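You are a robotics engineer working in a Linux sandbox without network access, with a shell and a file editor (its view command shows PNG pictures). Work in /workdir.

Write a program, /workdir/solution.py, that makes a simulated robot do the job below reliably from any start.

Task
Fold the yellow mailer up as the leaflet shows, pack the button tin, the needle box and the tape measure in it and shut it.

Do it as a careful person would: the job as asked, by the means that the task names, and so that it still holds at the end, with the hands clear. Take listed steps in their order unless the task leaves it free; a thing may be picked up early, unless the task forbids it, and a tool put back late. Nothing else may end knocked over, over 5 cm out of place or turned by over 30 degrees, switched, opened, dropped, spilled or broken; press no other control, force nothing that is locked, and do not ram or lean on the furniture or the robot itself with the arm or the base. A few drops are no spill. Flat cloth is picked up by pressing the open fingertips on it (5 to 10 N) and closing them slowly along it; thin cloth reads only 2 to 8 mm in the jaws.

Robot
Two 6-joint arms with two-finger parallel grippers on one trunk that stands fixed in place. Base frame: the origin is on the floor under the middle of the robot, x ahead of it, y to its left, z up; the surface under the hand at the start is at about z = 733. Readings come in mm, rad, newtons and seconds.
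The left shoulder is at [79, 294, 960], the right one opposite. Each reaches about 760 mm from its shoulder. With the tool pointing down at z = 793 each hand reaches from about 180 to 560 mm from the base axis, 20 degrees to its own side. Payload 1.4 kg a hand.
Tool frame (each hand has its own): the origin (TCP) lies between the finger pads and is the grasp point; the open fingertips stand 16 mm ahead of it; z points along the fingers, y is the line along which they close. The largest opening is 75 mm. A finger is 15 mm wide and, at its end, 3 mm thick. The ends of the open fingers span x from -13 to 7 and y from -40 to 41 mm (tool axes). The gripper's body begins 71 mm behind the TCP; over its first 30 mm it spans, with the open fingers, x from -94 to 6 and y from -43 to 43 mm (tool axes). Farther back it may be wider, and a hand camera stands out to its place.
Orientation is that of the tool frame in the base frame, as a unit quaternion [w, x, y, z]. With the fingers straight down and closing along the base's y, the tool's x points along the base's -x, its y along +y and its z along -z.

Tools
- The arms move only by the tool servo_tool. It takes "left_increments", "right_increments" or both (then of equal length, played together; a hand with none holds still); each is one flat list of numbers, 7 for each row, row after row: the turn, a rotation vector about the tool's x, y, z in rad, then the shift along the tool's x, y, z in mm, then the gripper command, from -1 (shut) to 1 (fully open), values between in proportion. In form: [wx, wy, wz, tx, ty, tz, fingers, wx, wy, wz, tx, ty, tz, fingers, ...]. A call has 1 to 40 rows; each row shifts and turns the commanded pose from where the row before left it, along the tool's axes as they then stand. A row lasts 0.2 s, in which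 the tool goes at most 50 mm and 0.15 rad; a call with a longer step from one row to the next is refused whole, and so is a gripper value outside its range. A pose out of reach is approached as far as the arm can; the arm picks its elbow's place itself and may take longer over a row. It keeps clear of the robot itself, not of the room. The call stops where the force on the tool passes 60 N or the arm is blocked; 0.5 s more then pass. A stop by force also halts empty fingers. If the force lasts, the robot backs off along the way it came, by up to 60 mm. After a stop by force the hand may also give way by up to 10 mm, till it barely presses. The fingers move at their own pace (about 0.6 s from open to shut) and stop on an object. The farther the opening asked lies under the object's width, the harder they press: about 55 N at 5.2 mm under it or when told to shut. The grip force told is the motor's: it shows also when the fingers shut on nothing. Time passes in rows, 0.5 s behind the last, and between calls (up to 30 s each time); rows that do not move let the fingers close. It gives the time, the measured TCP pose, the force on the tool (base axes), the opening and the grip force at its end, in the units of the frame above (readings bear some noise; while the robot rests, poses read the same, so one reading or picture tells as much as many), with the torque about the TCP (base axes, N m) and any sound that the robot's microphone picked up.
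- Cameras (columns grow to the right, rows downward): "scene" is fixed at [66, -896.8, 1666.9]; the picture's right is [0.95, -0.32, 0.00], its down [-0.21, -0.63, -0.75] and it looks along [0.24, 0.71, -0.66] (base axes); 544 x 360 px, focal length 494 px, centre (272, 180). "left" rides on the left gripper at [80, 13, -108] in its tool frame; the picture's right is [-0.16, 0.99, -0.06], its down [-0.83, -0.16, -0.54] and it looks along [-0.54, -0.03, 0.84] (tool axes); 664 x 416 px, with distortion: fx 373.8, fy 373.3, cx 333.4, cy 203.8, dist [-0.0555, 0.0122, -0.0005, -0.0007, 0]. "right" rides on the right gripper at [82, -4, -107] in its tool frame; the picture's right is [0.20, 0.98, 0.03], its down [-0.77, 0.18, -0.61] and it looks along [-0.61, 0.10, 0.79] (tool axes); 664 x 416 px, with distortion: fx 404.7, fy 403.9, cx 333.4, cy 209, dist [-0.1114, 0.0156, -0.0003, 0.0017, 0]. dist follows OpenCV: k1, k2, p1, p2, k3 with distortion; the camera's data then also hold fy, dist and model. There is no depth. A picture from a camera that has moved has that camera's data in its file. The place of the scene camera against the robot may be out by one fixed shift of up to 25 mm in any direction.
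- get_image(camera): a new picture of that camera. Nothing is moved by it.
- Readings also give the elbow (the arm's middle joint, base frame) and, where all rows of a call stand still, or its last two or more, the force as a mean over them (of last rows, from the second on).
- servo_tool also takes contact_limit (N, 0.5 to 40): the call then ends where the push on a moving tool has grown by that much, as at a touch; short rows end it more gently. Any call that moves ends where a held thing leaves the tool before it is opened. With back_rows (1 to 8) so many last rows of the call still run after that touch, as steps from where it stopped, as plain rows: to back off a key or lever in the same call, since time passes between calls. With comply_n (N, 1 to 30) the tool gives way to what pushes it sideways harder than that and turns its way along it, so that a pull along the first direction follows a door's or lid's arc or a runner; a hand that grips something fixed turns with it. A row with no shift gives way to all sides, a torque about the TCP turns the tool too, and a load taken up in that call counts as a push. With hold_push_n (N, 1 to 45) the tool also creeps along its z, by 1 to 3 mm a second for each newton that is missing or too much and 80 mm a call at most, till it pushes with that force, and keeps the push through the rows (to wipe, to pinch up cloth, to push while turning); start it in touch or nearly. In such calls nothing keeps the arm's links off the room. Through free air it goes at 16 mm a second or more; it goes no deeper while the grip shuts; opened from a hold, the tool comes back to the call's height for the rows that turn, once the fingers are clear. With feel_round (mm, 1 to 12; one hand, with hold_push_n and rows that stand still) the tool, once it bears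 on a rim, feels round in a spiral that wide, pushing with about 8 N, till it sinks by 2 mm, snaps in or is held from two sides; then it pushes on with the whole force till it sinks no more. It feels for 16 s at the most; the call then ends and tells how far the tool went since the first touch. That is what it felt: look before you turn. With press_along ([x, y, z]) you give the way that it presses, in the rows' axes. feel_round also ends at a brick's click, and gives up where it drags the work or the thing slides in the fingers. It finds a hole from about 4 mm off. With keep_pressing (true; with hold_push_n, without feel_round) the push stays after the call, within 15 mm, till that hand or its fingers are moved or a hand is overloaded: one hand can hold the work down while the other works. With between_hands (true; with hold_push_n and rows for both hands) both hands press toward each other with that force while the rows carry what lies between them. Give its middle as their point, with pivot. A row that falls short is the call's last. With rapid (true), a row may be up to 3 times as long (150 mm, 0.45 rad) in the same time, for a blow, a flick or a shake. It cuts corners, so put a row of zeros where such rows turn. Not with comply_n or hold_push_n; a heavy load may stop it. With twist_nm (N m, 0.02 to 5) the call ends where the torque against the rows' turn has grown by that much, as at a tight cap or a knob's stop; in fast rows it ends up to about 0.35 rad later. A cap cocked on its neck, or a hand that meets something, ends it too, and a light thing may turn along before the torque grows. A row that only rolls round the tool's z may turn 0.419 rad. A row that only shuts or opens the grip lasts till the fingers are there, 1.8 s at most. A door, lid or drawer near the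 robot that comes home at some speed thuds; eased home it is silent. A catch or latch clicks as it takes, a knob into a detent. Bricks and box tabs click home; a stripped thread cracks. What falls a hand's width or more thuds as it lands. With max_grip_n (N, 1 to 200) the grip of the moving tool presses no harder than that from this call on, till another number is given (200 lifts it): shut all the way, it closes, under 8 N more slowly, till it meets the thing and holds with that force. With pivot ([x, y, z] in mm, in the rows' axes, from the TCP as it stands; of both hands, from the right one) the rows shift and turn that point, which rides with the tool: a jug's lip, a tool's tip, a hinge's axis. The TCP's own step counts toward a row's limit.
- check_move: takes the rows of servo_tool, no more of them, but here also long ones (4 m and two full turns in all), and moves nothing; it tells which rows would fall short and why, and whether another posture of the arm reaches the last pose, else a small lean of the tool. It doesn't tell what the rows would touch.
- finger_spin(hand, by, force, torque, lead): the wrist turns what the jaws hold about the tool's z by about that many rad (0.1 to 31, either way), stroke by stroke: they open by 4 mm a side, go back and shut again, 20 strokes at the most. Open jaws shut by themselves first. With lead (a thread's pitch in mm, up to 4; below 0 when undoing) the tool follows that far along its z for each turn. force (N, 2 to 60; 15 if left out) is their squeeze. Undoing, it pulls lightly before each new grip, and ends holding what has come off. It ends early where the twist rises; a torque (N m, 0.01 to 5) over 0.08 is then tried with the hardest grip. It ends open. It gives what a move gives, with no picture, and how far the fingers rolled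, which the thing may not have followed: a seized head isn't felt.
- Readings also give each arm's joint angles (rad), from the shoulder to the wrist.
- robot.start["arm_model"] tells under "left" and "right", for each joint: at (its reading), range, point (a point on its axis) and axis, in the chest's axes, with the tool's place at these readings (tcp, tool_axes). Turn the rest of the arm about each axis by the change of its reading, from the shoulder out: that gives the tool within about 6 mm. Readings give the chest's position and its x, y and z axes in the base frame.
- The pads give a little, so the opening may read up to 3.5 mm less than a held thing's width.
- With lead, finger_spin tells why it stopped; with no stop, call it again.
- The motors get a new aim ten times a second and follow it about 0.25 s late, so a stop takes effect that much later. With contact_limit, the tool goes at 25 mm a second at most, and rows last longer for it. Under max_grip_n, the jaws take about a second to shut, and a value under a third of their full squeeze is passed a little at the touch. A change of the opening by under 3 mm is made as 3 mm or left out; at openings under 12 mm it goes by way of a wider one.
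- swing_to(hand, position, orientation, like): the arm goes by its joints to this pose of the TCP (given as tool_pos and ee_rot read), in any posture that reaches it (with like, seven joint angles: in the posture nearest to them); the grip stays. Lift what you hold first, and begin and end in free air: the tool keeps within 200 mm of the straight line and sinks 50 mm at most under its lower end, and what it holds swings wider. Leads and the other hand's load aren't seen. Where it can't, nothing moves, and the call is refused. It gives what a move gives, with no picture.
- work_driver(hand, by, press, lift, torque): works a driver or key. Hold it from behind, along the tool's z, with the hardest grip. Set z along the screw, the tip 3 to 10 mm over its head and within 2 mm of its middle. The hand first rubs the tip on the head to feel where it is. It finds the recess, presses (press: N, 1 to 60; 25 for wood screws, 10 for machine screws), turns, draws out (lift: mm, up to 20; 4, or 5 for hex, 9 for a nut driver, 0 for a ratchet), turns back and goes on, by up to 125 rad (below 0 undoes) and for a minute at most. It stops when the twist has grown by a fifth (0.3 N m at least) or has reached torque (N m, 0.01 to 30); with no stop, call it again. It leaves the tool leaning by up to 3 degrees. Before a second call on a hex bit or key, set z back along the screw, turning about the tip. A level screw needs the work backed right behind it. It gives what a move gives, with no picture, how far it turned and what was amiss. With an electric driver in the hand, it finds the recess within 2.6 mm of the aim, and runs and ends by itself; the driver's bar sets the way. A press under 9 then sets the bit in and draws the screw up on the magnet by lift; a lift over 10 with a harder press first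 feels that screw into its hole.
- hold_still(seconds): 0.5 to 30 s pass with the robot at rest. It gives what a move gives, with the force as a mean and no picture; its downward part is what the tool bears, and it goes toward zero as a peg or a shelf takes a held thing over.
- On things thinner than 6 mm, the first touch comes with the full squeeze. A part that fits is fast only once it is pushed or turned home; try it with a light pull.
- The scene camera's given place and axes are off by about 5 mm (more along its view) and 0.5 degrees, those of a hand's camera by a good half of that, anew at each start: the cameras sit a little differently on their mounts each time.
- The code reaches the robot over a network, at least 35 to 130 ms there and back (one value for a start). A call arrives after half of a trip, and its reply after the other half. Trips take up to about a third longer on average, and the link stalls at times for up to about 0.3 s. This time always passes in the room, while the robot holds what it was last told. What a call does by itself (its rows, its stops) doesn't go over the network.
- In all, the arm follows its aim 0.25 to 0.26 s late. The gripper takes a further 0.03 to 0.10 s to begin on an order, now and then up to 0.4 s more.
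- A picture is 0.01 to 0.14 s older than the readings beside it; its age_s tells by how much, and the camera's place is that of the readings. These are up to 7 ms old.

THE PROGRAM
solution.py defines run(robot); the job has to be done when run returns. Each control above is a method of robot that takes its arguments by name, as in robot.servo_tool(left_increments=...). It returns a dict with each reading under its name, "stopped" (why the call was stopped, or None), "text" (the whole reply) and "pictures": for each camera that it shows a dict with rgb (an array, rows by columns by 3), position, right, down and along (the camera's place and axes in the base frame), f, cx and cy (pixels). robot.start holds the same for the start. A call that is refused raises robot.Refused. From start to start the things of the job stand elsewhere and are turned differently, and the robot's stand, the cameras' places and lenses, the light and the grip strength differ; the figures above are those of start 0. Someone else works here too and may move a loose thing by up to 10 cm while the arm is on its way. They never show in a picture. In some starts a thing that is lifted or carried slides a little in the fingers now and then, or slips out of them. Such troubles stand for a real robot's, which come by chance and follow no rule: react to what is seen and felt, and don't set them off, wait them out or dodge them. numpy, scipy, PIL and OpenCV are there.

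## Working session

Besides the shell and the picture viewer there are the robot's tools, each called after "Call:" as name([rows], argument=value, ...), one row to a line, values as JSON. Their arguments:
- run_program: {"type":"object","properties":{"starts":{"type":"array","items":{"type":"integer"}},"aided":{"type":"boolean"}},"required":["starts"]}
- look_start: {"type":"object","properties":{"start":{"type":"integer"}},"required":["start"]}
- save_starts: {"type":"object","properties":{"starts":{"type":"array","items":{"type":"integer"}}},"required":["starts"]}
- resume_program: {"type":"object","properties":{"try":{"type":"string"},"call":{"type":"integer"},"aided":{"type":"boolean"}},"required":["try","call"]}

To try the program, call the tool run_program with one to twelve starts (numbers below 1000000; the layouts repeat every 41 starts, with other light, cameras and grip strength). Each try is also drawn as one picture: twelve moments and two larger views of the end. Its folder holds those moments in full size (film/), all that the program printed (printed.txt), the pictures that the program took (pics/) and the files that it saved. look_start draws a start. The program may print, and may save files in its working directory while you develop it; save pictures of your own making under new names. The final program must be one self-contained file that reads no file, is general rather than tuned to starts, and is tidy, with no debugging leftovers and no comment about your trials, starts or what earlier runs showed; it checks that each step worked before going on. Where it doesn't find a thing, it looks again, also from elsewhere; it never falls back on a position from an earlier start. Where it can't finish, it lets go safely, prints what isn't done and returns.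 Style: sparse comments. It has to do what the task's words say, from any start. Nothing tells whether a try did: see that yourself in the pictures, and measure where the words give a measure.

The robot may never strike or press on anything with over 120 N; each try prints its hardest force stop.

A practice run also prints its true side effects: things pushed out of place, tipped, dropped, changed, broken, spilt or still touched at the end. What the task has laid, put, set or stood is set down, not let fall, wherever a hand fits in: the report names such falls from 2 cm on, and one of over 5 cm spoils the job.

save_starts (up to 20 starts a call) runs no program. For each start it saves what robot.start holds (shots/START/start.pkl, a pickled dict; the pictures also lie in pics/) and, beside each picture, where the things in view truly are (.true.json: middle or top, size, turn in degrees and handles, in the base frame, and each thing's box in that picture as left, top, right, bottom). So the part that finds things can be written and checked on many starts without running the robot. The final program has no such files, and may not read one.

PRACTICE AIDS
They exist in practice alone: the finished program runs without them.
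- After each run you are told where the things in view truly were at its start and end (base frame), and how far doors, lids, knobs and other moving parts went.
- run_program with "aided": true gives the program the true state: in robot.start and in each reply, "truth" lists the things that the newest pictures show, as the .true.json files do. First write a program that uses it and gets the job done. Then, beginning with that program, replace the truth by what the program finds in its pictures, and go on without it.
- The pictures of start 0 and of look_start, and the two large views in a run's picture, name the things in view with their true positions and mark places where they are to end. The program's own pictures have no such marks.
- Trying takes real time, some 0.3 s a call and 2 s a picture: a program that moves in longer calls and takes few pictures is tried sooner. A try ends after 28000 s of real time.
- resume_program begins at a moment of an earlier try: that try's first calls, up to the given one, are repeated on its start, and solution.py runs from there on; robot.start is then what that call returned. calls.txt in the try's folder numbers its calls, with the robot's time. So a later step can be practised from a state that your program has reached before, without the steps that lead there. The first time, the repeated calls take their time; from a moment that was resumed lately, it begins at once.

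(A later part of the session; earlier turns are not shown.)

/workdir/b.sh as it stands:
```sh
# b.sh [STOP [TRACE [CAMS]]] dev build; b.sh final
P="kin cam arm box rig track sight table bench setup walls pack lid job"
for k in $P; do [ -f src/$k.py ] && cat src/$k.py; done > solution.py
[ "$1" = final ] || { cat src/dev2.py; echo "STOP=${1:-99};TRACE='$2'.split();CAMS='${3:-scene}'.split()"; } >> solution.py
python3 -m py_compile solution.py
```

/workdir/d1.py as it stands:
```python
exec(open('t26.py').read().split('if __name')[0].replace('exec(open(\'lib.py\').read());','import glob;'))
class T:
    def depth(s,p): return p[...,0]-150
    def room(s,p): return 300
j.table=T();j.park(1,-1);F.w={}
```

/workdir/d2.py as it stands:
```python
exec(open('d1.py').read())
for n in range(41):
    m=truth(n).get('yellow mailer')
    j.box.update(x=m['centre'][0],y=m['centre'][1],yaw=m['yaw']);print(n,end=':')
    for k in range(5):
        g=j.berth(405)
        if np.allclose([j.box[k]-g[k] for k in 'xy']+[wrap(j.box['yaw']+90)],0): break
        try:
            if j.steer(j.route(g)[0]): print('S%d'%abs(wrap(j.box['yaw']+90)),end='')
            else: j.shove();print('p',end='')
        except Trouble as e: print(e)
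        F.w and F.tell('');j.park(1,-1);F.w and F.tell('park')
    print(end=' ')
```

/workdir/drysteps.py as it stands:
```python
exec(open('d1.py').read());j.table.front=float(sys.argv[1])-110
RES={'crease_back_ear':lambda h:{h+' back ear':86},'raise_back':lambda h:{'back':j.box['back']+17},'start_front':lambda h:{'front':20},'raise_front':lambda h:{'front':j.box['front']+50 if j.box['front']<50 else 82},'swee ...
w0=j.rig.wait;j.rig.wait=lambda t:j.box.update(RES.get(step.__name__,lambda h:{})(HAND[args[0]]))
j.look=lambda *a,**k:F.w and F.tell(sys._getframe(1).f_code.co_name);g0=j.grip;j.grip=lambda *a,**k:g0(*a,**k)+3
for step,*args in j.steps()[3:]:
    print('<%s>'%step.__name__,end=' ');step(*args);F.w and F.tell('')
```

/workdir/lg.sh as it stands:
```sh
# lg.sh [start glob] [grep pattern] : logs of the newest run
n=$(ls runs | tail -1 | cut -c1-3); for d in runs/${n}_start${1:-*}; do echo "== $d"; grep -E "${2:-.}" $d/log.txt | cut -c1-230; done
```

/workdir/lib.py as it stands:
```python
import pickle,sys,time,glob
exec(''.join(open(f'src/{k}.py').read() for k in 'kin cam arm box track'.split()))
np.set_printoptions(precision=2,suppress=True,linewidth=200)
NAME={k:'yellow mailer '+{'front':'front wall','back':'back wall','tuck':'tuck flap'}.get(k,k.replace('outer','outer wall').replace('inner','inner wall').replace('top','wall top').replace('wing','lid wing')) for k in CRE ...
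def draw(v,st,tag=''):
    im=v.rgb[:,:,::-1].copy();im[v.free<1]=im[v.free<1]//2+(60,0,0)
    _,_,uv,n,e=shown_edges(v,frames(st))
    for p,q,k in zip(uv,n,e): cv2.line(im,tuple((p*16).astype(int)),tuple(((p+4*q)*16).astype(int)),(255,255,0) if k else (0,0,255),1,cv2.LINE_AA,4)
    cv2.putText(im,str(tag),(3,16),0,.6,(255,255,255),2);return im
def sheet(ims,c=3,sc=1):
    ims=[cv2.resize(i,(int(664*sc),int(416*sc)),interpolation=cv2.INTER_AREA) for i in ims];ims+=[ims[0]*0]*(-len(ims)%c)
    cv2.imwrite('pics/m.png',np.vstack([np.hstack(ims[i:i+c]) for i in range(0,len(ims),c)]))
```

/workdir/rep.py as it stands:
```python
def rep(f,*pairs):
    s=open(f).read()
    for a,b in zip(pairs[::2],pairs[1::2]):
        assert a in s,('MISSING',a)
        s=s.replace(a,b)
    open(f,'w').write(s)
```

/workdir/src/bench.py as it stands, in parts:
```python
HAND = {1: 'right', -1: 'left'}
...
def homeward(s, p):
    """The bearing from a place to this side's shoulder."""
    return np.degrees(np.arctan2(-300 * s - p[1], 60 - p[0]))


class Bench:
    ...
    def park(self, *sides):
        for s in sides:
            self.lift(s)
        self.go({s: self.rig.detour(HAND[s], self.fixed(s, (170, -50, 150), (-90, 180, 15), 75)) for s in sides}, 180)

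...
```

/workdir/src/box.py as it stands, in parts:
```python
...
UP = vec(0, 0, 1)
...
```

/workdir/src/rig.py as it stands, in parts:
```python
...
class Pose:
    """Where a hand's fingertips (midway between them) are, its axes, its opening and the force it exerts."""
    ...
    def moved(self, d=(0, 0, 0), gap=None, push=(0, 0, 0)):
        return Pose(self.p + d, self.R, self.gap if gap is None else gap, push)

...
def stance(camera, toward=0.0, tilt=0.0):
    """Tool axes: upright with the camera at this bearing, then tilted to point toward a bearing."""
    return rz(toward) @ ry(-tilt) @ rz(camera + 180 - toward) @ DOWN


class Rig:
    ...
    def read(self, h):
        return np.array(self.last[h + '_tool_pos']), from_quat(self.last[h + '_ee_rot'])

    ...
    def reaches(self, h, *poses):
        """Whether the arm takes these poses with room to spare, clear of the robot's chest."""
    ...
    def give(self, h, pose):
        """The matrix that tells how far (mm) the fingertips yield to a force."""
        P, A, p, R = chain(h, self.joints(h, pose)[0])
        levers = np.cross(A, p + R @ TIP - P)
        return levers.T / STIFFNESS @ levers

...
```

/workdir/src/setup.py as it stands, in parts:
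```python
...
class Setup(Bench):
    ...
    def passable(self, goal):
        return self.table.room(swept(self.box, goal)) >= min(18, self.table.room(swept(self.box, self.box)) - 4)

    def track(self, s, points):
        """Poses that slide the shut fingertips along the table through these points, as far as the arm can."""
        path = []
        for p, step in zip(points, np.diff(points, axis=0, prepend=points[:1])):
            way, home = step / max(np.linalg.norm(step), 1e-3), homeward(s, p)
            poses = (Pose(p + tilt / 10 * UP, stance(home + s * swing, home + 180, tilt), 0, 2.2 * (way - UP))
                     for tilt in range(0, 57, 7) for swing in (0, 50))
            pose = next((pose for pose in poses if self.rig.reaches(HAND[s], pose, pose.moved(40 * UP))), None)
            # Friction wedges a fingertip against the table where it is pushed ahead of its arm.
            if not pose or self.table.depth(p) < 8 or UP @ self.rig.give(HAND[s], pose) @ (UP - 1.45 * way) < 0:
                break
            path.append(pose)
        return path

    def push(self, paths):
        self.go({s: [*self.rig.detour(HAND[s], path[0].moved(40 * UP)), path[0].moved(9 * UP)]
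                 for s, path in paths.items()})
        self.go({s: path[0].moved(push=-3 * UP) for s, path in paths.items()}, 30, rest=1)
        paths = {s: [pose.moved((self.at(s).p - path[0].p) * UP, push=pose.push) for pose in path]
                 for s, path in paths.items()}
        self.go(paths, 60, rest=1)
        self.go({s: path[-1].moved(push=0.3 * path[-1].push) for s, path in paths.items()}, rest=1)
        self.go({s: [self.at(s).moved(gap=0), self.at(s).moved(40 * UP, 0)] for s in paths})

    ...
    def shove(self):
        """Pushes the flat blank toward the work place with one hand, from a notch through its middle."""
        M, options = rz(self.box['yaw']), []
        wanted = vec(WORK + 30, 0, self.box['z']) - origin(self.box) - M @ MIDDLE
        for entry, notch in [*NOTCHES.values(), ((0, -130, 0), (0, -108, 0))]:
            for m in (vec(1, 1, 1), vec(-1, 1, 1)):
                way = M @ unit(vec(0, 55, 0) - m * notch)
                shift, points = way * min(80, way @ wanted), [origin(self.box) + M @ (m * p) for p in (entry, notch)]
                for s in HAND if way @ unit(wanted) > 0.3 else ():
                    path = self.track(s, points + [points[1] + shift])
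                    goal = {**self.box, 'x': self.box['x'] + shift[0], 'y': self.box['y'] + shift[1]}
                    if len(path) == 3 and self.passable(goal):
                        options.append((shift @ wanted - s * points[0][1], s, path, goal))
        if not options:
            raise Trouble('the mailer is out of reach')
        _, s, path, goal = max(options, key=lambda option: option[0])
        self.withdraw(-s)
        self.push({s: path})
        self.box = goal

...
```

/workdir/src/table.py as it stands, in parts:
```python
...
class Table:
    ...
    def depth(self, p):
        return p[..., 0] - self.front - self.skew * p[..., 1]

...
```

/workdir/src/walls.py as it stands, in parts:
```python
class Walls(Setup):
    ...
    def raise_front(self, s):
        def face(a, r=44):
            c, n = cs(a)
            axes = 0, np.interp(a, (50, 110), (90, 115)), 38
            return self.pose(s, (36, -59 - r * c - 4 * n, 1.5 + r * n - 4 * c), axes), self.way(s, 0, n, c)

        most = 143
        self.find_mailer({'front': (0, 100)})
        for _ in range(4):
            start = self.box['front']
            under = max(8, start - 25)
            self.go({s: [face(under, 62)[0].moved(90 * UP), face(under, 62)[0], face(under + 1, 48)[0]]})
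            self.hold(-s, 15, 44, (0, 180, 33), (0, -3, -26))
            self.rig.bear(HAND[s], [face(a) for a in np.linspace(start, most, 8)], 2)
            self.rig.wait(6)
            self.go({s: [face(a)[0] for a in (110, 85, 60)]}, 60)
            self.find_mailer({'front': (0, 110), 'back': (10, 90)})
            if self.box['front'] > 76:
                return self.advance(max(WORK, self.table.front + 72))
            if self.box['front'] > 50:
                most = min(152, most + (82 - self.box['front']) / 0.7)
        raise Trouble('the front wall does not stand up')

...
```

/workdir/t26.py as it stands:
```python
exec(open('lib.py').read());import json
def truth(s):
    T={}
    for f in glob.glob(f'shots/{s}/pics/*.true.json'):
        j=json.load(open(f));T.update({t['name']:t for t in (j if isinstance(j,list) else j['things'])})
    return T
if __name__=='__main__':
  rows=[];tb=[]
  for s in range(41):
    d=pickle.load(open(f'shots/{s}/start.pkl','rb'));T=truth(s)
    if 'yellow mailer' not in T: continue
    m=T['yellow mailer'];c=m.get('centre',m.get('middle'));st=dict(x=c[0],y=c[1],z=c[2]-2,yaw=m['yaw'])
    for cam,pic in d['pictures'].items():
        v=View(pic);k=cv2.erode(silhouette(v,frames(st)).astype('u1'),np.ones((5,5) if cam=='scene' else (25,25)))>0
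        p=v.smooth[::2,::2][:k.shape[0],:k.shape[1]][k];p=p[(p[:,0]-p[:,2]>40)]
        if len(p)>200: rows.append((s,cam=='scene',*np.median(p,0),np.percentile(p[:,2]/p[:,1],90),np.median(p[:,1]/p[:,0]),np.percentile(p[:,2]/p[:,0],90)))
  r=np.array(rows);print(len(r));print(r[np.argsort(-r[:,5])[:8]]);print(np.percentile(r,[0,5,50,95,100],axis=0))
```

```bash
cd /workdir && python3 dry.py 405 "
exec(open('d1.py').read())
m=truth(5).get('yellow mailer');j.box.update(x=m['centre'][0],y=m['centre'][1],yaw=m['yaw']);print(m['centre'],m['yaw'])
g0=j.go
def go(w,*a,**k):
    g0(w,*a,**k);print({s:j.aim(s).p.round() for s in HAND},F.w);F.w={}
j.go=go;j.shove()
"; python3 dry.py 405 "
exec(open('d1.py').read());j.table.front=295;j.box.update(x=435,front=20,back=40)
j.rig.wait=lambda t:j.box.update(front=82);j.look=lambda *a:0
g0=j.go
def go(w,*a,**k):
    g0(w,*a,**k);F.w and print(sys._getframe(1).f_code.co_name,{s:j.aim(s).p.round() for s in HAND},F.w);F.w={}
j.go=go;j.raise_front(1)
"
```

```text
[391.0, -244.0, 727.0] 21.0
{1: array([ 315., -370.,  885.]), -1: array([355., 170., 885.])} {}
{1: array([ 315., -370.,  885.]), -1: array([ 260., -376.,  750.])} {'cc': 2, 'ca': 2}
{1: array([ 315., -370.,  885.]), -1: array([ 260., -376.,  741.])} {'cc': 28}
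{1: array([ 315., -370.,  885.]), -1: array([ 315., -285.,  738.])} {'cc': 28}
{1: array([ 315., -370.,  885.]), -1: array([ 315., -285.,  738.])} {'cc': 32}
{1: array([ 315., -370.,  885.]), -1: array([ 315., -285.,  779.])} {'cc': 15}
end ; 
park {1: array([ 355., -170.,  885.]), -1: array([355., 170., 885.])} {'cc': 16}
end ; 
```

```bash
cd /workdir && python3 - <<'E'
from rep import rep
rep('src/setup.py','for swing in (0, 50))','for swing in (0, 50, -70))',"if len(path) == 3 and self.passable(goal):","if len(path) == 3 and s * points[0][1] < 150 and self.passable(goal):")
rep('src/walls.py',"""for a in (110, 85, 60)]}, 60)
""","""for a in (110, 85, 60)]}, 60)
            self.park(s)
""")
E
sh b.sh 2 push; sed 's/range(41)/(5,7,12,35,36)/' d2.py > d4.py; python3 dry.py 405 "$(cat d4.py)"; python3 dry.py 405
```

```text
5:S74 {'lroom': 0.01}; S0 7:the right hand cannot reach [ 581. -240.  735.]
the right hand cannot reach [ 581. -240.  735.]
the right hand cannot reach [ 581. -240.  735.]
the right hand cannot reach [ 581. -240.  735.]
the right hand cannot reach [ 581. -240.  735.]
 12:S86the left hand cannot reach [585. 174. 736.]
the left hand cannot reach [585. 174. 736.]
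the left hand cannot reach [585. 174. 736.]
the left hand cannot reach [585. 174. 736.]
 35:S104the left hand cannot reach [567.  33. 736.]
the left hand cannot reach [567.  33. 736.]
the left hand cannot reach [567.  33. 736.]
the left hand cannot reach [567.  33. 736.]
 36:S79the left hand cannot reach [510.  97. 735.]
the left hand cannot reach [510.  97. 735.]
the left hand cannot reach [510.  97. 735.]
the left hand cannot reach [510.  97. 735.]
 end ; 
<crease_back_ear> <crease_back_ear> <raise_back> <start_front> <raise_front> <sweep_front_ear> <sweep_front_ear> end ; 
```

```bash
cd /workdir && python3 - <<'E'
s=open('src/setup.py').read()
a=s.index('    def track(');b=s.index('    def push')
s=s[:a]+'''    def track(self, s, points, swings=(0, 60, -70)):
        """Poses that slide the shut fingertips along the table through these points, as far as the arm can."""
        path = []
        for p, step in zip(points, np.diff(points, axis=0, prepend=points[:1])):
            way, home = step / max(np.linalg.norm(step), 1e-3), homeward(s, p)
            poses = (Pose(p + tilt / 10 * UP, stance(home + s * swings[0], home + 180, tilt), 0, 2.2 * (way - UP))
                     for tilt in range(0, 57, 7))
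            pose = next((pose for pose in poses if self.rig.reaches(HAND[s], pose, pose.moved(40 * UP))), None)
            # Friction wedges a fingertip against the table where it is pushed ahead of its arm.
            if not pose or self.table.depth(p) < 8 or UP @ self.rig.give(HAND[s], pose) @ (UP - 1.45 * way) < 0:
                return max(path, self.track(s, points, swings[1:]) if swings[1:] else [], key=len)
            path.append(pose)
        return path

'''+s[b:]
open('src/setup.py','w').write(s)
E
sh b.sh 2 push; time python3 dry.py 405 "$(cat d2.py)"
```

```text
0:S0 1:S0 2:S79S0 3:S0 4:S0 5:S74S0 6:S0 7:S96S40S0 8:S0 9:S0 10:S0 11:S0 12:S86S0 13:S0 14:S0 15:S0 16:S0 17:S0 18:S0 19:S0 20:S0 21:S0 22:S100S25S0 23:S0 24:S0 25:S84S0 26:S0 27:S0 28:S0 29:S0 30:S0 31:S0 32:S0 33:S79S0 34:S0 35:S104S87S0 36:S79S0 37:S0 38:S0 39:pS28S0 40:S70S0 end ; 
real	0m47.179s
user	0m47.260s
sys	0m0.069s
```

Call:
resume_program(try="068_start7", call=49, aided=true)

```text
start 7: the program ran to its end; ended at 278 s after 175 calls; force stops 0; side effects: none; picture: runs/073_start7/film.png
truly, at the start (base frame, mm): yellow mailer middle [553.0, -67.0, 728.0], turned 76.0 degrees; button tin middle [671.0, -401.0, 738.0], turned -22.0 degrees; yellow mailer inside top [549.0, -66.0, 729.0], turned 76.0 degrees; needle box middle [584.0, 292.0, 736.0], turned -95.0 degrees; tape measure middle [413.0, 263.0, 736.0], turned -35.0 degrees; yellow mailer right lid wing middle [411.0, 79.0, 728.0], turned to 0.0 degrees (shut 90.0, open 0.0); yellow mailer tuck flap middle [308.0, -5.0, 728.0], turned to -0.0 degrees (shut 90.0, open 0.0); yellow mailer lid middle [386.0, -25.0, 728.0], turned to -0.0 degrees (shut 90.0, open 0.0); yellow mailer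 right back ear middle [500.0, 71.0, 728.0], turned to 0.0 degrees (shut 90.0, open 0.0); yellow mailer back wall middle [469.0, -46.0, 728.0], turned to -0.0 degrees (shut 90.0, open 0.0); yellow mailer left lid wing middle [359.0, -128.0, 728.0], turned to 0.0 degrees (shut 90.0, open 0.0); yellow mailer right wall top middle [591.0, 85.0, 728.0], turned to 0.0 degrees (shut 90.0, open 0.0); yellow mailer right outer wall middle [584.0, 55.0, 728.0], turned to -0.0 degrees (shut 90.0, open 0.0); yellow mailer right inner wall middle [599.0, 115.0, 728.0], turned to 0.0 degrees (shut 90.0, open 0.0); yellow mailer left inner wall middle [507.0, -248.0, 728.0], turned to 0.0 degrees (shut 90.0, open 0.0); yellow mailer left back ear middle [441.0, -163.0, 728.0], turned to 0.0 degrees (shut 90.0, open 0.0)
truly, at the end (base frame, mm): yellow mailer middle [417.0, -6.0, 728.0], turned -91.0 degrees; button tin middle [671.0, -401.0, 738.0], turned -22.0 degrees; yellow mailer inside top [421.0, -6.0, 729.0], turned -91.0 degrees; needle box middle [419.0, 380.0, 736.0], turned 9.0 degrees; tape measure middle [424.0, 483.0, 736.0], turned -1.0 degrees; yellow mailer left front ear middle [333.0, 116.0, 728.0], turned to 0.0 degrees (shut 90.0, open 0.0); yellow mailer right front ear middle [330.0, -126.0, 728.0], turned to -0.0 degrees (shut 90.0, open 0.0); yellow mailer left outer wall middle [419.0, 120.0, 728.0], turned to -0.0 degrees (shut 90.0, open 0.0); yellow mailer left wall top middle [419.0, 151.0, 728.0], turned to 0.0 degrees (shut 90.0, open 0.0); yellow mailer right outer wall middle [415.0, -132.0, 728.0], turned to -0.0 degrees (shut 90.0, open 0.0); yellow mailer right wall top middle [415.0, -163.0, 728.0], turned to 0.1 degrees (shut 90.0, open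 0.0); yellow mailer left inner wall middle [419.0, 181.0, 728.0], turned to 0.0 degrees (shut 90.0, open 0.0); yellow mailer right inner wall middle [415.0, -193.0, 728.0], turned to 0.0 degrees (shut 90.0, open 0.0); yellow mailer front wall middle [331.0, -5.0, 728.0], turned to 0.0 degrees (shut 90.0, open 0.0); yellow mailer left back ear middle [504.0, 114.0, 728.0], turned to 0.0 degrees (shut 90.0, open 0.0); yellow mailer right back ear middle [501.0, -128.0, 728.0], turned to 0.0 degrees (shut 90.0, open 0.0)
truly, parts that move: yellow mailer right lid wing turns from 90 (shut) to 0 (open) degrees: 0 at the start, 0 to 0 on the way, 0 at the end; yellow mailer tuck flap turns from 90 (shut) to 0 (open) degrees: -0 at the start, -0 to -0 on the way, 0 at the end; yellow mailer lid turns from 90 (shut) to 0 (open) degrees: -0 at the start, -0 to -0 on the way, 0 at the end; yellow mailer right back ear turns from 90 (shut) to 0 (open) degrees: 0 at the start, 0 to 0 on the way, 0 at the end; yellow mailer back wall turns from 90 (shut) to 0 (open) degrees: -0 at the start, -0 to -0 on the way, -0 at the end; yellow mailer left lid wing turns from 90 (shut) to 0 (open) degrees: 0 at the start, 0 to 0 on the way, 0 at the end; yellow mailer right wall top turns from 90 (shut) to 0 (open) degrees: 0 at the start, 0 to 0.1 on the way, 0.1 at the end; yellow mailer right outer wall turns from 90 (shut) to 0 (open) degrees: -0 at the start, -0 to -0 on the way, -0 at the end
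```

```bash
cd /workdir && sh lg.sh
```

```text
== runs/073_start7
resumed /workdir/ck2/7_346.6_109.2_866.4_344.8_-109.3_865.9_64.0.pkl [ 346.6  109.1  866.3  344.8 -109.3  866.    64. ]
  53   needle box (560,292,720) seen (573,299,720,88) true(575,296,736,-95,0)
  58   needle box (573,299,720) seen (574,299,720,84) true(575,296,736,-95,0)
  62   needle box (574,299,720) seen (572,299,723,83) true(575,296,736,-95,0)
  71   needle box (400,385,720) seen (405,381,720,9) true(410,384,736,9,0)
  76   tape measure (396,260,720) seen (398,264,720,13) true(404,267,736,-35,0)
  80   tape measure (398,264,720) seen (391,264,724,9) true(404,267,736,-35,0)
  89   tape measure (400,485,720) seen (408,484,720,5) true(415,487,736,-1,0)
  94  134s find_mailer 746 0.98: box(544,-63,76) err(0,0,0)
  96  138s   push+1: box(544,-63,76) err(0,0,0)
  98  140s   push+3: box(544,-63,76) err(0,0,0) r e(-2,4,1) P(0,0,-3) g0 l e(2,3,6) P(0,0,-3) g0
 100  145s   push+6: box(544,-63,76) err(44,30,56) r e(-7,9,-1) P(0,2,-2) g0 l e(10,-10,0) P(1,-2,-2) g0
 102  146s   push+7: box(544,-63,76) err(44,30,56) r e(-7,9,-1) P(0,1,-1) g0 l e(9,-10,0) P(0,-1,-1) g0
 104  147s   push+8: box(544,-63,76) err(44,30,56) r e(0,-3,3) P(0,0,0) g0
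 110  153s find_mailer 763 0.99: box(501,-94,20) err(1,0,0)
 113  160s   push+1: box(501,-94,20) err(1,0,0)
 115  162s   push+3: box(501,-94,20) err(1,0,0) r e(-3,0,1) P(0,0,-3) g0
 117  164s   push+6: box(501,-94,20) err(55,-15,0) r e(2,1,2) P(-2,1,-2) g0
 119  165s   push+7: box(501,-94,20) err(55,-15,0) r e(2,2,1) P(-1,0,-1) g0
 121  167s   push+8: box(501,-94,20) err(55,-15,0)
 126  172s find_mailer 644 0.99: box(447,-81,21) err(1,-3,0) l e(2,-3,0) P(0,0,0) g75
 128  176s   push+1: box(447,-81,21) err(1,-3,0)
 130  178s   push+3: box(447,-81,21) err(1,-3,0) r e(-1,2,-1) P(0,0,-3) g0 l e(-1,0,5) P(0,0,-3) g0
 132  180s   push+6: box(447,-81,21) err(20,-5,18) r e(-11,3,0) P(-1,2,-2) g0 l e(6,0,0) P(2,-1,-2) g0
 134  182s   push+7: box(447,-81,21) err(20,-5,18) r e(-11,2,1) P(0,1,-1) g0 l e(7,0,1) P(1,0,-1) g0
 136  183s   push+8: box(447,-81,21) err(20,-6,18) l e(-1,0,-3) P(0,0,0) g0
 142  190s find_mailer 596 0.94: box(427,-78,3) err(1,-3,0)
 144  195s   push+1: box(427,-78,3) err(1,-3,0)
 146  196s   push+3: box(427,-78,3) err(1,-3,0) r e(-4,0,1) P(0,0,-3) g0 l e(-2,1,6) P(0,0,-3) g0
 148  202s   push+6: box(427,-78,3) err(19,-33,58) r e(-4,-8,0) P(-2,0,-2) g0 l e(13,2,0) P(2,-1,-2) g0
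 150  203s   push+7: box(427,-78,3) err(20,-33,58) r e(-4,-8,0) P(-1,0,-1) g0 l e(9,3,0) P(1,0,-1) g0
 152  204s   push+8: box(427,-78,3) err(20,-33,58) r e(4,-1,2) P(0,0,0) g0
 158  211s find_mailer 749 1.00: box(408,-47,-55) err(0,-2,0)
 160  214s   push+1: box(408,-47,-55) err(0,-2,0)
 162  215s   push+3: box(408,-47,-55) err(0,-2,0) r e(-1,-3,0) P(0,0,-3) g0 l e(-3,0,5) P(0,0,-3) g0
 164  219s   push+6: box(408,-47,-55) err(0,-45,35) r e(2,-7,1) P(-2,0,-2) g0 l e(0,14,0) P(1,2,-2) g0
 166  220s   push+7: box(408,-47,-55) err(0,-45,35) r e(1,-7,0) P(-1,0,-1) g0 l e(0,13,0) P(0,1,-1) g0
 168  222s   push+8: box(408,-47,-55) err(0,-45,35) r e(2,2,2) P(0,0,0) g0 l e(2,3,1) P(0,0,0) g0
 174  228s find_mailer 826 0.98: box(408,-4,-90) err(0,-2,1)
 175  229s square_up: box(408,-4,-90) err(0,-2,1)
CK 1 square_up call 175
 224  278s study: box(408,-3,-90) err(0,0,0)
CK 2 study call 224
real 213s
```

```bash
cd /workdir; sh b.sh 9
```

```text
(no output)
```

Call:
resume_program(try="073_start7", call=224, aided=true)

```text
start 7: the program ran to its end; ended at 691 s after 223 calls; force stops 0; side effects: none; picture: runs/074_start7/film.png
truly, at the start (base frame, mm): yellow mailer middle [553.0, -67.0, 728.0], turned 76.0 degrees; button tin middle [671.0, -401.0, 738.0], turned -22.0 degrees; yellow mailer inside top [549.0, -66.0, 729.0], turned 76.0 degrees; needle box middle [584.0, 292.0, 736.0], turned -95.0 degrees; tape measure middle [413.0, 263.0, 736.0], turned -35.0 degrees; yellow mailer right lid wing middle [411.0, 79.0, 728.0], turned to 0.0 degrees (shut 90.0, open 0.0); yellow mailer tuck flap middle [308.0, -5.0, 728.0], turned to -0.0 degrees (shut 90.0, open 0.0); yellow mailer lid middle [386.0, -25.0, 728.0], turned to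 -0.0 degrees (shut 90.0, open 0.0); yellow mailer right back ear middle [500.0, 71.0, 728.0], turned to 0.0 degrees (shut 90.0, open 0.0); yellow mailer back wall middle [469.0, -46.0, 728.0], turned to -0.0 degrees (shut 90.0, open 0.0); yellow mailer left lid wing middle [359.0, -128.0, 728.0], turned to 0.0 degrees (shut 90.0, open 0.0); yellow mailer right wall top middle [591.0, 85.0, 728.0], turned to 0.0 degrees (shut 90.0, open 0.0); yellow mailer right outer wall middle [584.0, 55.0, 728.0], turned to -0.0 degrees (shut 90.0, open 0.0); yellow mailer right inner wall middle [599.0, 115.0, 728.0], turned to 0.0 degrees (shut 90.0, open 0.0); yellow mailer left inner wall middle [507.0, -248.0, 728.0], turned to 0.0 degrees (shut 90.0, open 0.0); yellow mailer left back ear middle [441.0, -163.0, 728.0], turned to 0.0 degrees (shut 90.0, open 0.0)
truly, at the end (base frame, mm): yellow mailer middle [407.0, -3.0, 728.0], turned -90.0 degrees; button tin middle [671.0, -401.0, 738.0], turned -22.0 degrees; yellow mailer inside top [411.0, -3.0, 729.0], turned -90.0 degrees; needle box middle [419.0, 380.0, 736.0], turned 9.0 degrees; tape measure middle [424.0, 483.0, 736.0], turned -1.0 degrees; yellow mailer right front ear middle [369.0, -98.0, 758.0], turned to 88.7 degrees (shut 90.0, open 0.0); yellow mailer front wall middle [344.0, -3.0, 755.0], turned to 81.8 degrees (shut 90.0, open 0.0); yellow mailer right outer wall middle [406.0, -129.0, 728.0], turned to 0.1 degrees (shut 90.0, open 0.0); yellow mailer right wall top middle [406.0, -160.0, 728.0], turned to -0.0 degrees (shut 90.0, open 0.0); yellow mailer right back ear middle [470.0, -101.0, 764.0], turned to 83.7 degrees (shut 90.0, open 0.0); yellow mailer right inner wall middle [406.0, -190.0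, 728.0], turned to 0.0 degrees (shut 90.0, open 0.0); yellow mailer left front ear middle [370.0, 90.0, 758.0], turned to 93.9 degrees (shut 90.0, open 0.0); yellow mailer left inner wall middle [408.0, 184.0, 728.0], turned to 0.0 degrees (shut 90.0, open 0.0); yellow mailer left wall top middle [408.0, 154.0, 728.0], turned to -0.0 degrees (shut 90.0, open 0.0); yellow mailer back wall middle [488.0, -4.0, 745.0], turned to 37.5 degrees (shut 90.0, open 0.0); yellow mailer left outer wall middle [408.0, 123.0, 728.0], turned to 0.1 degrees (shut 90.0, open 0.0)
truly, parts that move: yellow mailer right lid wing turns from 90 (shut) to 0 (open) degrees: 0 at the start, 0 to 0 on the way, 0 at the end; yellow mailer tuck flap turns from 90 (shut) to 0 (open) degrees: -0 at the start, -0 to -0 on the way, 0 at the end; yellow mailer lid turns from 90 (shut) to 0 (open) degrees: -0 at the start, -2 to -0 on the way, -1.2 at the end; yellow mailer right back ear turns from 90 (shut) to 0 (open) degrees: 0 at the start, 0 to 143.6 on the way, 83.7 at the end; yellow mailer back wall turns from 90 (shut) to 0 (open) degrees: -0 at the start, -0 to 82.7 on the way, 37.5 at the end; yellow mailer left lid wing turns from 90 (shut) to 0 (open) degrees: 0 at the start, 0 to 0 on the way, 0 at the end; yellow mailer right wall top turns from 90 (shut) to 0 (open) degrees: 0 at the start, 0 to 0.1 on the way, -0 at the end; yellow mailer right outer wall turns from 90 (shut) to 0 (open) degrees: -0 at the start, -0 to 0.7 on the way, 0.1 at the end
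```

```bash
cd /workdir && sh lg.sh
```

```text
== runs/074_start7
resumed /workdir/ck2/7_351.6_105.1_857.9_349.3_-127.9_856.9_278.3.pkl [ 351.6  105.1  857.9  349.1 -127.8  857.   278.3]
 228  283s find_mailer 847 0.99: RbE=0~1 box(407,-3,-90) err(0,0,0)
 233  293s crease_back_ear 140 0.99: RbE=0~-1 box(407,-3,-90) err(0,0,0) l e(2,0,-1) P(0,0,-20) g0
 242  312s crease_back_ear 156 0.99: RbE=7~7 box(408,-5,-90) err(1,-2,0) l e(2,0,-1) P(0,0,-20) g0
 245  315s crease_back_ear 139 0.97: RbE=7~6 box(407,-3,-90) err(-1,0,0) r e(-2,-3,-3) P(0,0,0) g60 l e(2,0,-1) P(0,0,-20) g0
 254  334s crease_back_ear 137 0.82: RbE=84~87 box(409,-4,-90) err(1,-1,0) l e(2,0,-1) P(0,0,-20) g0
 257  341s crease_back_ear: box(409,-4,-90) err(1,-1,0)
CK 3 crease_back_ear 1 call 257
 262  344s find_mailer 856 0.98: LbE=0~1 box(407,-3,-90) err(0,0,0)
 267  354s crease_back_ear 190 0.99: LbE=0~-0 box(407,-4,-90) err(0,-1,0) r e(-1,-4,1) P(0,0,-20) g0
 276  374s crease_back_ear 183 0.86: LbE=89~90 box(409,-3,-90) err(1,0,0) r e(-2,-4,1) P(0,0,-20) g0 l e(-1,-3,-3) P(0,0,0) g60
 279  380s crease_back_ear: box(409,-3,-90) err(1,0,0) l e(0,-3,-3) P(0,0,0) g60
CK 4 crease_back_ear -1 call 279
 284  384s find_mailer 837 0.94: b=-0~-0 box(407,-3,-90) err(-1,0,0) l e(2,-2,-4) P(0,0,0) g75
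 298  413s raise_back 328 0.92: b=17~17 box(407,-4,-90) err(0,-1,0) r e(1,-4,2) P(0,0,-20) g0 l e(3,-1,-2) P(0,0,0) g74
 310  435s raise_back 316 0.94: b=33~33 box(407,-3,-90) err(0,0,0) r e(1,-4,2) P(0,0,-20) g0
 322  457s raise_back 303 0.89: b=41~41 box(408,-2,-90) err(0,1,0) r e(1,-4,1) P(0,0,-20) g0
 325  465s raise_back: box(408,-2,-90) err(0,1,0)
CK 5 raise_back -1 call 325
 329  467s find_mailer 745 0.95: f=0~1 b=41~41 box(407,-3,-90) err(-1,0,0)
 340  482s find_mailer 753 0.96: box(439,-1,-88) err(0,0,-1)
 358  519s find_mailer 785 0.94: f=22~22 b=41~39 box(440,-2,-87) err(-1,1,0)
 359  522s start_front: box(440,-2,-87) err(-1,1,0)
CK 6 start_front -1 call 359
 363  524s find_mailer 795 0.95: f=22~22 box(440,-2,-87) err(-1,1,0)
      bear 7.8
 384  565s find_mailer 848 0.84: f=82~80 b=41~40 box(444,-2,-87) err(3,1,0) r e(1,2,3) P(0,0,0) g75
 395  583s find_mailer 553 0.56: box(401,-2,-90) err(4,-2,0)
 396  585s raise_front: box(401,-2,-90) err(4,-2,0)
CK 7 raise_front 1 call 396
 400  586s find_mailer 646 0.63: f=81~88 RfE=-1~2 box(400,-1,-90) err(2,-1,0)
 405  600s sweep_front_ear 327 0.82: f=90~91 b=38 box(399,0,-90) err(3,-1,-1) l e(-1,-3,-2) P(0,0,-18) g2
 413  621s sweep_front_ear 300 0.79: RfE=89~89 box(399,2,-90) err(3,1,-1) l e(-1,-3,-2) P(0,0,-18) g2
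 416  627s sweep_front_ear: box(399,2,-90) err(3,1,-1)
CK 8 sweep_front_ear 1 call 416
 421  634s find_mailer 758 0.70: f=82~81 LfE=-1~103 box(399,1,-89) err(3,0,0)
 426  645s sweep_front_ear 334 0.81: f=90~90 box(399,0,-89) err(2,0,0) r e(3,0,-4) P(0,0,-18) g2
 434  663s sweep_front_ear 358 0.88: LfE=-1~0 box(398,0,-89) err(1,0,0) r e(3,0,-4) P(0,0,-18) g2 l e(1,-3,-1) P(0,0,0) g75
 436  665s sweep_front_ear 355 0.87: f=90~90 box(398,0,-89) err(1,0,0) r e(3,0,-4) P(0,0,-18) g2 l e(1,-3,-1) P(0,0,0) g75
 444  685s sweep_front_ear 353 0.88: LfE=94~94 box(398,-1,-89) err(2,-1,0) r e(3,0,-4) P(0,0,-18) g2 l e(0,-3,-2) P(0,0,0) g75
 447  691s sweep_front_ear: box(398,-1,-89) err(2,-1,0) l e(0,-3,-2) P(0,0,0) g75
CK 9 sweep_front_ear -1 call 447
real 588s
```

```bash
cd /workdir; cat src/track.py src/sight.py lib.py; ls runs/074_start7 runs/074_start7/pics | head -50 | tr '\n' ' '
```

```text
def survey_pattern():
    """A raster that tells the panels at each millimetre of the blank, and points along all their edges."""
    raster, rows = np.zeros((600, 600), np.int32), []
    outlines = [o[:, :2].astype('f4') for *_, o in PANELS.values()]
    for i, o in enumerate(outlines):
        inside = cv2.fillPoly(np.zeros((600, 600), 'u1'), [np.round(o + 300).astype('i4')], 1)
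        raster |= cv2.dilate(inside, np.ones((3, 3))).astype('i4') << i
    slot = np.array([(-2.2, -12.15), (-2.2, 12.15), (2.2, 12.15), (2.2, -12.15)])
    for i, o in [*enumerate(outlines), *[(0, slot + (x, y)) for x in (-91.5, 91.5) for y in (-30.85, 30.85)]]:
        for a, b in zip(o, np.roll(o, -1, 0)):
            n, (tx, ty) = int(np.linalg.norm(b - a) / 4), unit(b - a)
            for x, y in a + np.outer(np.arange(n) + 0.5, b - a) / max(n, 1):
                beyond = [j for j, other in enumerate(outlines)
                          if j != i and cv2.pointPolygonTest(other, (x + ty / 2, y - tx / 2), False) > 0]
                if not (abs(x) > 211 and 18 < abs(y) < 44):
                    rows.append((x, y, 0, ty, -tx, 0, i, (beyond + [i])[0]))
    rows = np.array(rows)
    return raster, rows[:, :3], rows[:, 3:6], rows[:, 6].astype(int), rows[:, 7].astype(int)


RASTER, EDGE, OUTWARD, OWNER, BEYOND = survey_pattern()
PLACE = ('x', 'y', 'yaw')
Fit = namedtuple('Fit', 'state views cover met share')


def origin(state):
    return vec(state['x'], state['y'], state['z'])


def frames(state):
    """The axes and shifts of all panels in the base frame."""
    R, t = map(np.array, zip(*fold(state).values()))
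    M = rz(state['yaw'])
    return M @ R, t @ M.T + origin(state)


def carry(panels, owner, points):
    return np.einsum('nij,nj->ni', panels[0][owner], points) + panels[1][owner]


def shown_edges(view, panels):
    """The edge points that a view shows: flat place, panel, pixel, normal, and whether card lies behind."""
    R, t = panels
    eye = np.einsum('kji,kj->ki', R, view.p - t)
    ray = eye[OWNER] - EDGE
    reach = np.linalg.norm(ray, axis=1)
    across, face, crease = (ray * OUTWARD).sum(1), np.sign(ray[:, 2]), OWNER != BEYOND
    round_off = (abs(ray[:, 2:]) * OUTWARD - np.outer(across * face, UP)) / np.hypot(across, ray[:, 2])[:, None]
    flat = EDGE + 1.5 * np.where(crease[:, None], round_off, np.outer(face, UP))
    X = carry(panels, OWNER, flat)
    uv, ok = view.project(X)
    ok &= (abs(ray[:, 2]) > 0.06 * reach) & ~(crease & (face * eye[BEYOND, 2] > 0))
    local = (X[None] - t[:, None]) @ R
    share = eye[:, None, 2] / (eye[:, None, 2] - local[..., 2] + 1e-9)
    cell = np.clip(eye[:, None, :2] + share[..., None] * (local - eye[:, None])[..., :2] + 300.5, 0, 599).astype(int)
    k = np.arange(len(R))[:, None]
    hit = (RASTER[cell[..., 1], cell[..., 0]] >> k & 1 > 0) & (k != OWNER) & (k != BEYOND) & (share > 0)
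    ok &= ~(hit & (share < 1 - 1 / reach)).any(0)
    along = view.project(carry(panels, OWNER, flat + np.cross(UP, OUTWARD)))[0] - uv
    length = np.linalg.norm(along, axis=1) + 1e-9
    ok &= length * reach > 0.3 * view.f[0]
    normal = along[:, ::-1] * (-1, 1) * (face / length)[:, None]
    return flat[ok], OWNER[ok], uv[ok], normal[ok], (hit.any(0) & (crease | (across < 0.3 * reach)))[ok]


def edge_strength(view, uv, normal, either, radius):
    """How much each pixel along the normals looks like the card's edge."""
    steps = np.arange(-radius - 3, radius + 3.1, 0.5)
    grid = (uv[:, None] + normal[:, None] * steps[:, None]).astype('f4')
    rgb, card, free = (cv2.remap(layer, grid, None, cv2.INTER_LINEAR) for layer in (view.smooth, view.card, view.free))
    jump = rgb[:, 4:-8] - rgb[:, 8:-4]
    fits = (jump[..., 0] > jump[..., 2]) | either[:, None]
    clear = np.minimum(free[:, :-12], free[:, 12:]) > 0.99
    return np.linalg.norm(jump, axis=2) / (rgb[:, :-12, 0] + 60) * fits * clear * card[:, :-12], steps[6:-6]


def silhouette(view, panels):
    uv = np.round(view.project(carry(panels, OWNER, EDGE))[0] * 8 - 4).clip(-3e4, 3e4).astype('i4')
    mask = np.zeros(view.votes.shape, 'u1')
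    for outline in np.split(uv, np.flatnonzero(np.diff(OWNER)) + 1)[:-1]:
        cv2.fillPoly(mask, [outline], 1, shift=4)
    return mask > 0


def likeness(views, state, slack):
    """Grows with the card that the model covers and with its edges that are met within slack pixels."""
    panels, total = frames(state), 0.0
    for view in views:
        total += view.votes[silhouette(view, panels)].sum() / 15
        if slack:
            _, _, uv, normal, either = shown_edges(view, panels)
            if len(uv):
                strength, steps = edge_strength(view, uv, normal, either, slack)
                met = (np.minimum(strength / 0.12, 1) * (1 - 0.5 * (steps / slack) ** 2)).max(1)
                total += (met - 0.35 * view.free[uv[:, 1].astype(int), uv[:, 0].astype(int)]).sum()
    return total


def climb(score, x, steps):
    """Hill climbing along each axis, with ever shorter steps."""
    x, best = np.array(x, float), score(x)
    for step in steps:
        for _ in range(12):
            trials = [x + sign * step * axis for axis in np.eye(len(x)) for sign in (1, -1)]
            values = [score(trial) for trial in trials]
            if max(values) <= best:
                break
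            x, best = trials[np.argmax(values)], max(values)
    return x


def search(views, state, ranges):
    """Tries each named crease through its range."""
    state = dict(state)
    for _ in range(min(len(ranges), 2)):
        for name, (low, high) in ranges.items():
            state[name] = max(np.arange(low, high + 0.1, 2.5), key=lambda a: likeness(views, {**state, name: a}, 5))
    return state


def refine(views, state, spread, wobble=(0.7, 0.25), radii=(10, 7, 5, 3, 2.5, 2.5)):
    """Fits the named values and the cameras' poses to the edges; gives them with their covariance."""
    names = list(spread)
    prior = np.r_[list(spread.values()), np.tile(np.repeat(wobble, 3), len(views))]
    x = np.zeros(len(prior))

    def unpack(x):
        moved = {**state, **{k: state[k] + d for k, d in zip(names, x)}}
        return moved, [view.nudged(d) for view, d in zip(views, x[len(names):].reshape(-1, 6))]

    def misses(x):
        moved, cameras = unpack(x)
        panels = frames(moved)
        return np.concatenate([((cameras[i].project(carry(panels, owner, flat))[0] - goal) * normal).sum(1)
                               for i, flat, owner, goal, normal in found] + [[]])

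    for radius in radii:
        moved, cameras = unpack(x)
        found, expected = [], 1
        for i, view in enumerate(cameras):
            flat, owner, uv, normal, either = shown_edges(view, frames(moved))
            if len(uv):
                strength, steps = edge_strength(view, uv, normal, either, radius)
                peak = (np.sqrt(strength) * np.exp(-0.5 * (steps / radius) ** 2))[:, 1:-1]
                peak = (peak * (strength[:, 1:-1] >= np.maximum(strength[:, 2:], strength[:, :-2]))).argmax(1) + 1
                a, b, c = (strength[np.arange(len(uv)), peak + d] for d in (-1, 0, 1))
                ok = (b > 0.05) & (b >= np.maximum(a, c))
                goal = uv + normal * (steps[peak] + 0.25 * (c - a) / (2 * b - a - c + 1e-6))[:, None]
                found.append((i, flat[ok], owner[ok], goal[ok], normal[ok]))
                expected += view.free[uv[:, 1].astype(int), uv[:, 0].astype(int)].sum()
        miss = misses(x)
        J = np.array([(misses(x + 0.02 * axis) - miss) / 0.02 for axis in np.eye(len(x))]).T
        step = np.zeros(len(x))
        for scale in radius * vec(1, 0.6, 0.4, 0.3, 0.3):
            weight = 0.5 / (1 + ((miss + J @ step) / scale) ** 2) ** 2
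            cover = np.linalg.inv((J.T * weight) @ J + np.diag(prior ** -2.0))
            step = -cover @ ((J.T * weight) @ miss + x / prior ** 2)
        x = x + step
    met = (abs(miss + J @ step) < 1.5).sum()
    return Fit(*unpack(x), cover, met, met / expected)


GRID = np.stack(np.meshgrid(np.arange(0, 1000, 4.0), np.arange(-700, 700, 4.0), 0.0, indexing='ij'), -1)[:, :, 0]


def from_above(view, layer, z):
    """A layer of a picture laid out on the grid at height z; zero where it isn't seen."""
    uv, seen = view.project(GRID + z * UP)
    return cv2.remap(layer.astype('f4') * view.free, uv.astype('f4'), None, cv2.INTER_LINEAR) * seen


def footprint(state):
    R, t = frames(state)
    cells = np.zeros(GRID.shape[:2], 'u1')
    for k, (*_, outline) in enumerate(PANELS.values()):
        cv2.fillPoly(cells, [np.round((outline @ R[k].T + t[k] - GRID[0, 0])[:, 1::-1] / 4).astype('i4')], 1)
    return cells


def find_blank(views, box):
    votes = sum(from_above(view, 2 * view.card - 1, box['z']) for view in views).clip(-1, 1)
    votes = cv2.copyMakeBorder(votes, 75, 75, 75, 75, cv2.BORDER_CONSTANT)
    best = []
    for yaw in range(-270, 90, 5):
        stamp = footprint({**box, 'x': 300, 'y': -400, 'yaw': yaw})[:151, :151].astype('f4')
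        _, score, _, (j, i) = cv2.minMaxLoc(cv2.matchTemplate(votes, stamp, cv2.TM_CCORR))
        best.append((score / stamp.sum(), {**box, 'x': GRID[i, j, 0], 'y': GRID[i, j, 1], 'yaw': yaw}))
    return max(best, key=lambda b: b[0])


def fingertips(view):
    """Where the ends of the open fingers seem to lie in the tool's axes."""
    tips = []
    for side in (-39, 39):
        Y, Z = np.meshgrid(side + np.arange(-14, 14, 0.1), np.arange(30, 0, -0.1))
        uv = view.pixels((np.stack([np.full(Y.shape, 6), Y, Z], -1) - view.mount[0]) @ view.mount[1])[0]
        patch = cv2.remap(view.rgb.max(2).astype('f4'), uv.astype('f4'), None, cv2.INTER_LINEAR)
        dark = patch < (np.percentile(patch[-60:], 5) + np.median(patch)) / 2 + 1
        _, labels, stats, _ = cv2.connectedComponentsWithStats(dark.astype('u1'))
        finger = labels == 1 + stats[1:, 4].argmax()
        row = np.argmax(finger.sum(1) >= 15)
        tips.append((6, np.average(Y[row:row + 20], weights=finger[row:row + 20] + 1e-9), Z[row, 0]))
    return tips


class Sight:
    """The hands' cameras. Pictures of the flat blank tell by how much the arms' readings are off."""

    def __init__(self, rig):
        self.rig = rig
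        self.tints, self.tips = {h: [] for h in HANDS}, {h: [] for h in HANDS}
        self.fixes, self.places = [], []

    def view(self, h):
        rig = self.rig
        view = View(rig.robot.get_image(camera=h)['pictures'][h], np.median(self.tints[h] or [(0.5, 1.0)], 0))
        p, R = rig.read(h)
        view.hand, view.q, view.mount = h, rig.angles(h), (R.T @ (view.p - p), R.T @ view.R)
        for k in HANDS:
            solids = rig.arm[k].solids(rig.angles(k), rig.last[k + '_opening'])
            self.placed(view).hide(solids[:3] if k == h else solids)
        if rig.last[h + '_opening'] > 74.5:
            self.tips[h].append(fingertips(view))
        return view

    def placed(self, view):
        view.p, view.R = self.rig.arm[view.hand].camera(view.q, view.mount)
        return view

    def fix(self, view, blank):
        """Finds where a picture was taken against the flat blank."""
        nudge = climb(lambda d: likeness([view.nudged(d * (5, 5, 5, 1, 1, 1))], blank, 0), np.zeros(6), (3, 1, 0.4))
        fit = refine([view.nudged(nudge * (5, 5, 5, 1, 1, 1))], blank, {}, (25, 4), (14, 10, 7, 5, 3, 2.5, 2.5))
        if fit.met < 60 or fit.share < 0.7:
            return False
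        seen, M = fit.views[0], rz(blank['yaw'])
        noise = fit.cover + np.diag(np.repeat((0.4, 0.12), 3) ** 2)
        self.fixes.append((view.hand, view.q, view.mount, self.rig.arm[view.hand].terms(view.q), len(self.places) - 1,
                           M.T @ (seen.p - origin(blank)), M.T @ seen.R, np.linalg.inv(np.linalg.cholesky(noise))))
        r, g, b = np.median(view.smooth[::2, ::2][silhouette(seen, frames(blank)) & (view.votes != 0)], 0)
        self.tints[view.hand].append((b / g, g / r))
        return True

    def calibrate(self, blank):
        """Fits both arms' errors and the blank's places to all fixes; gives the newest place."""
        arms, n = self.rig.arm, len(ERRORS)
        tips = {h: np.median(self.tips[h], 0) for h in HANDS}

        def misses(x):
            errors, places, out, mounts = dict(zip(HANDS, (x[:n], x[n:2 * n]))), x[2 * n + 1:].reshape(-1, 3), [], {}
            for h, q, mounts[h], terms, k, p, R, whiten in self.fixes:
                (a, A), M = arms[h].camera(q, mounts[h], errors[h], terms), rz(places[k, 2])
                D = A.T @ M @ R
                miss = whiten @ np.r_[A.T @ (M @ p + (*places[k, :2], x[2 * n]) - a),
                                      np.degrees((D - D.T)[(2, 0, 1), (1, 2, 0)]) / 2]
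                out.append(miss / (1 + miss @ miss / 30) ** 0.25)
            for h, (c, _) in mounts.items():
                lean, shift = turn(np.radians(errors[h][33:])), errors[h][30:33]
                out += [1000 * (unit(lean @ (tip - c)) - unit(vec(6, y, 16) - c - shift))
                        for tip, y in zip(tips[h], (-39.5, 38.5))]
            return np.concatenate([*out, x[:2 * n] / np.tile(ERRORS, 2), (x[2 * n:] - first[2 * n:]) / 50])

        first = np.r_[arms['left'].errors, arms['right'].errors, blank['z'], np.ravel(self.places)]
        x = least_squares(misses, first, method='lm', ftol=1e-3).x
        good = np.linalg.norm(misses(x)[:6 * len(self.fixes)].reshape(-1, 6), axis=1) < 6.5
        self.fixes = [fix for fix, ok in zip(self.fixes, good) if ok]
        for h, errors in zip(HANDS, (x[:n], x[n:2 * n])):
            arms[h].errors = errors
            self.rig.rebase(h)
        self.places = list(x[2 * n + 1:].reshape(-1, 3))
        blank = {**blank, 'z': x[2 * n], **dict(zip(PLACE, self.places[-1]))}
        return blank if good.all() else self.calibrate(blank)

    def study(self, views, blank):
        """Takes in pictures of the blank at one place; gives that place, or None if too few of them agree."""
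        before = list(self.fixes)
        self.places.append([blank[k] for k in PLACE])
        for _ in range(2):
            self.fixes = list(before)
            count = sum(self.fix(self.placed(view), blank) for view in views)
            blank = self.calibrate(blank)
        kept = [fix[0] for fix in self.fixes if fix[4] == len(self.places) - 1]
        if len(kept) > 0.8 * count and all(kept.count(h) >= 3 for h in HANDS):
            return blank
        self.fixes = before
        self.calibrate(blank)
import pickle,sys,time,glob
exec(''.join(open(f'src/{k}.py').read() for k in 'kin cam arm box track'.split()))
np.set_printoptions(precision=2,suppress=True,linewidth=200)
NAME={k:'yellow mailer '+{'front':'front wall','back':'back wall','tuck':'tuck flap'}.get(k,k.replace('outer','outer wall').replace('inner','inner wall').replace('top','wall top').replace('wing','lid wing')) for k in CREASES}
def draw(v,st,tag=''):
    im=v.rgb[:,:,::-1].copy();im[v.free<1]=im[v.free<1]//2+(60,0,0)
    _,_,uv,n,e=shown_edges(v,frames(st))
    for p,q,k in zip(uv,n,e): cv2.line(im,tuple((p*16).astype(int)),tuple(((p+4*q)*16).astype(int)),(255,255,0) if k else (0,0,255),1,cv2.LINE_AA,4)
    cv2.putText(im,str(tag),(3,16),0,.6,(255,255,255),2);return im
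def sheet(ims,c=3,sc=1):
    ims=[cv2.resize(i,(int(664*sc),int(416*sc)),interpolation=cv2.INTER_AREA) for i in ims];ims+=[ims[0]*0]*(-len(ims)%c)
    cv2.imwrite('pics/m.png',np.vstack([np.hstack(ims[i:i+c]) for i in range(0,len(ims),c)]))
runs/074_start7: calls.txt film film.png log.txt look0228.pkl look0233.pkl look0242.pkl look0245.pkl look0254.pkl look0262.pkl look0267.pkl look0276.pkl look0284.pkl look0298.pkl look0310.pkl look0322.pkl look0329.pkl look0340.pkl look0358.pkl look0363.pkl look0384.pkl look0395.pkl look0400.pkl look0405.pkl look0413.pkl look0421.pkl look0426.pkl look0434.pkl look0436.pkl look0444.pkl pics printed.txt solution.py  runs/074_start7/pics: 261_right.json 261_right.png 262_left.json 262_left.png 267_right.json 267_right.png 277_right.json 277_right.png 281_right.json 281_right.png 291_right.json 291_right.png 298_right.json 298_right.png 
```

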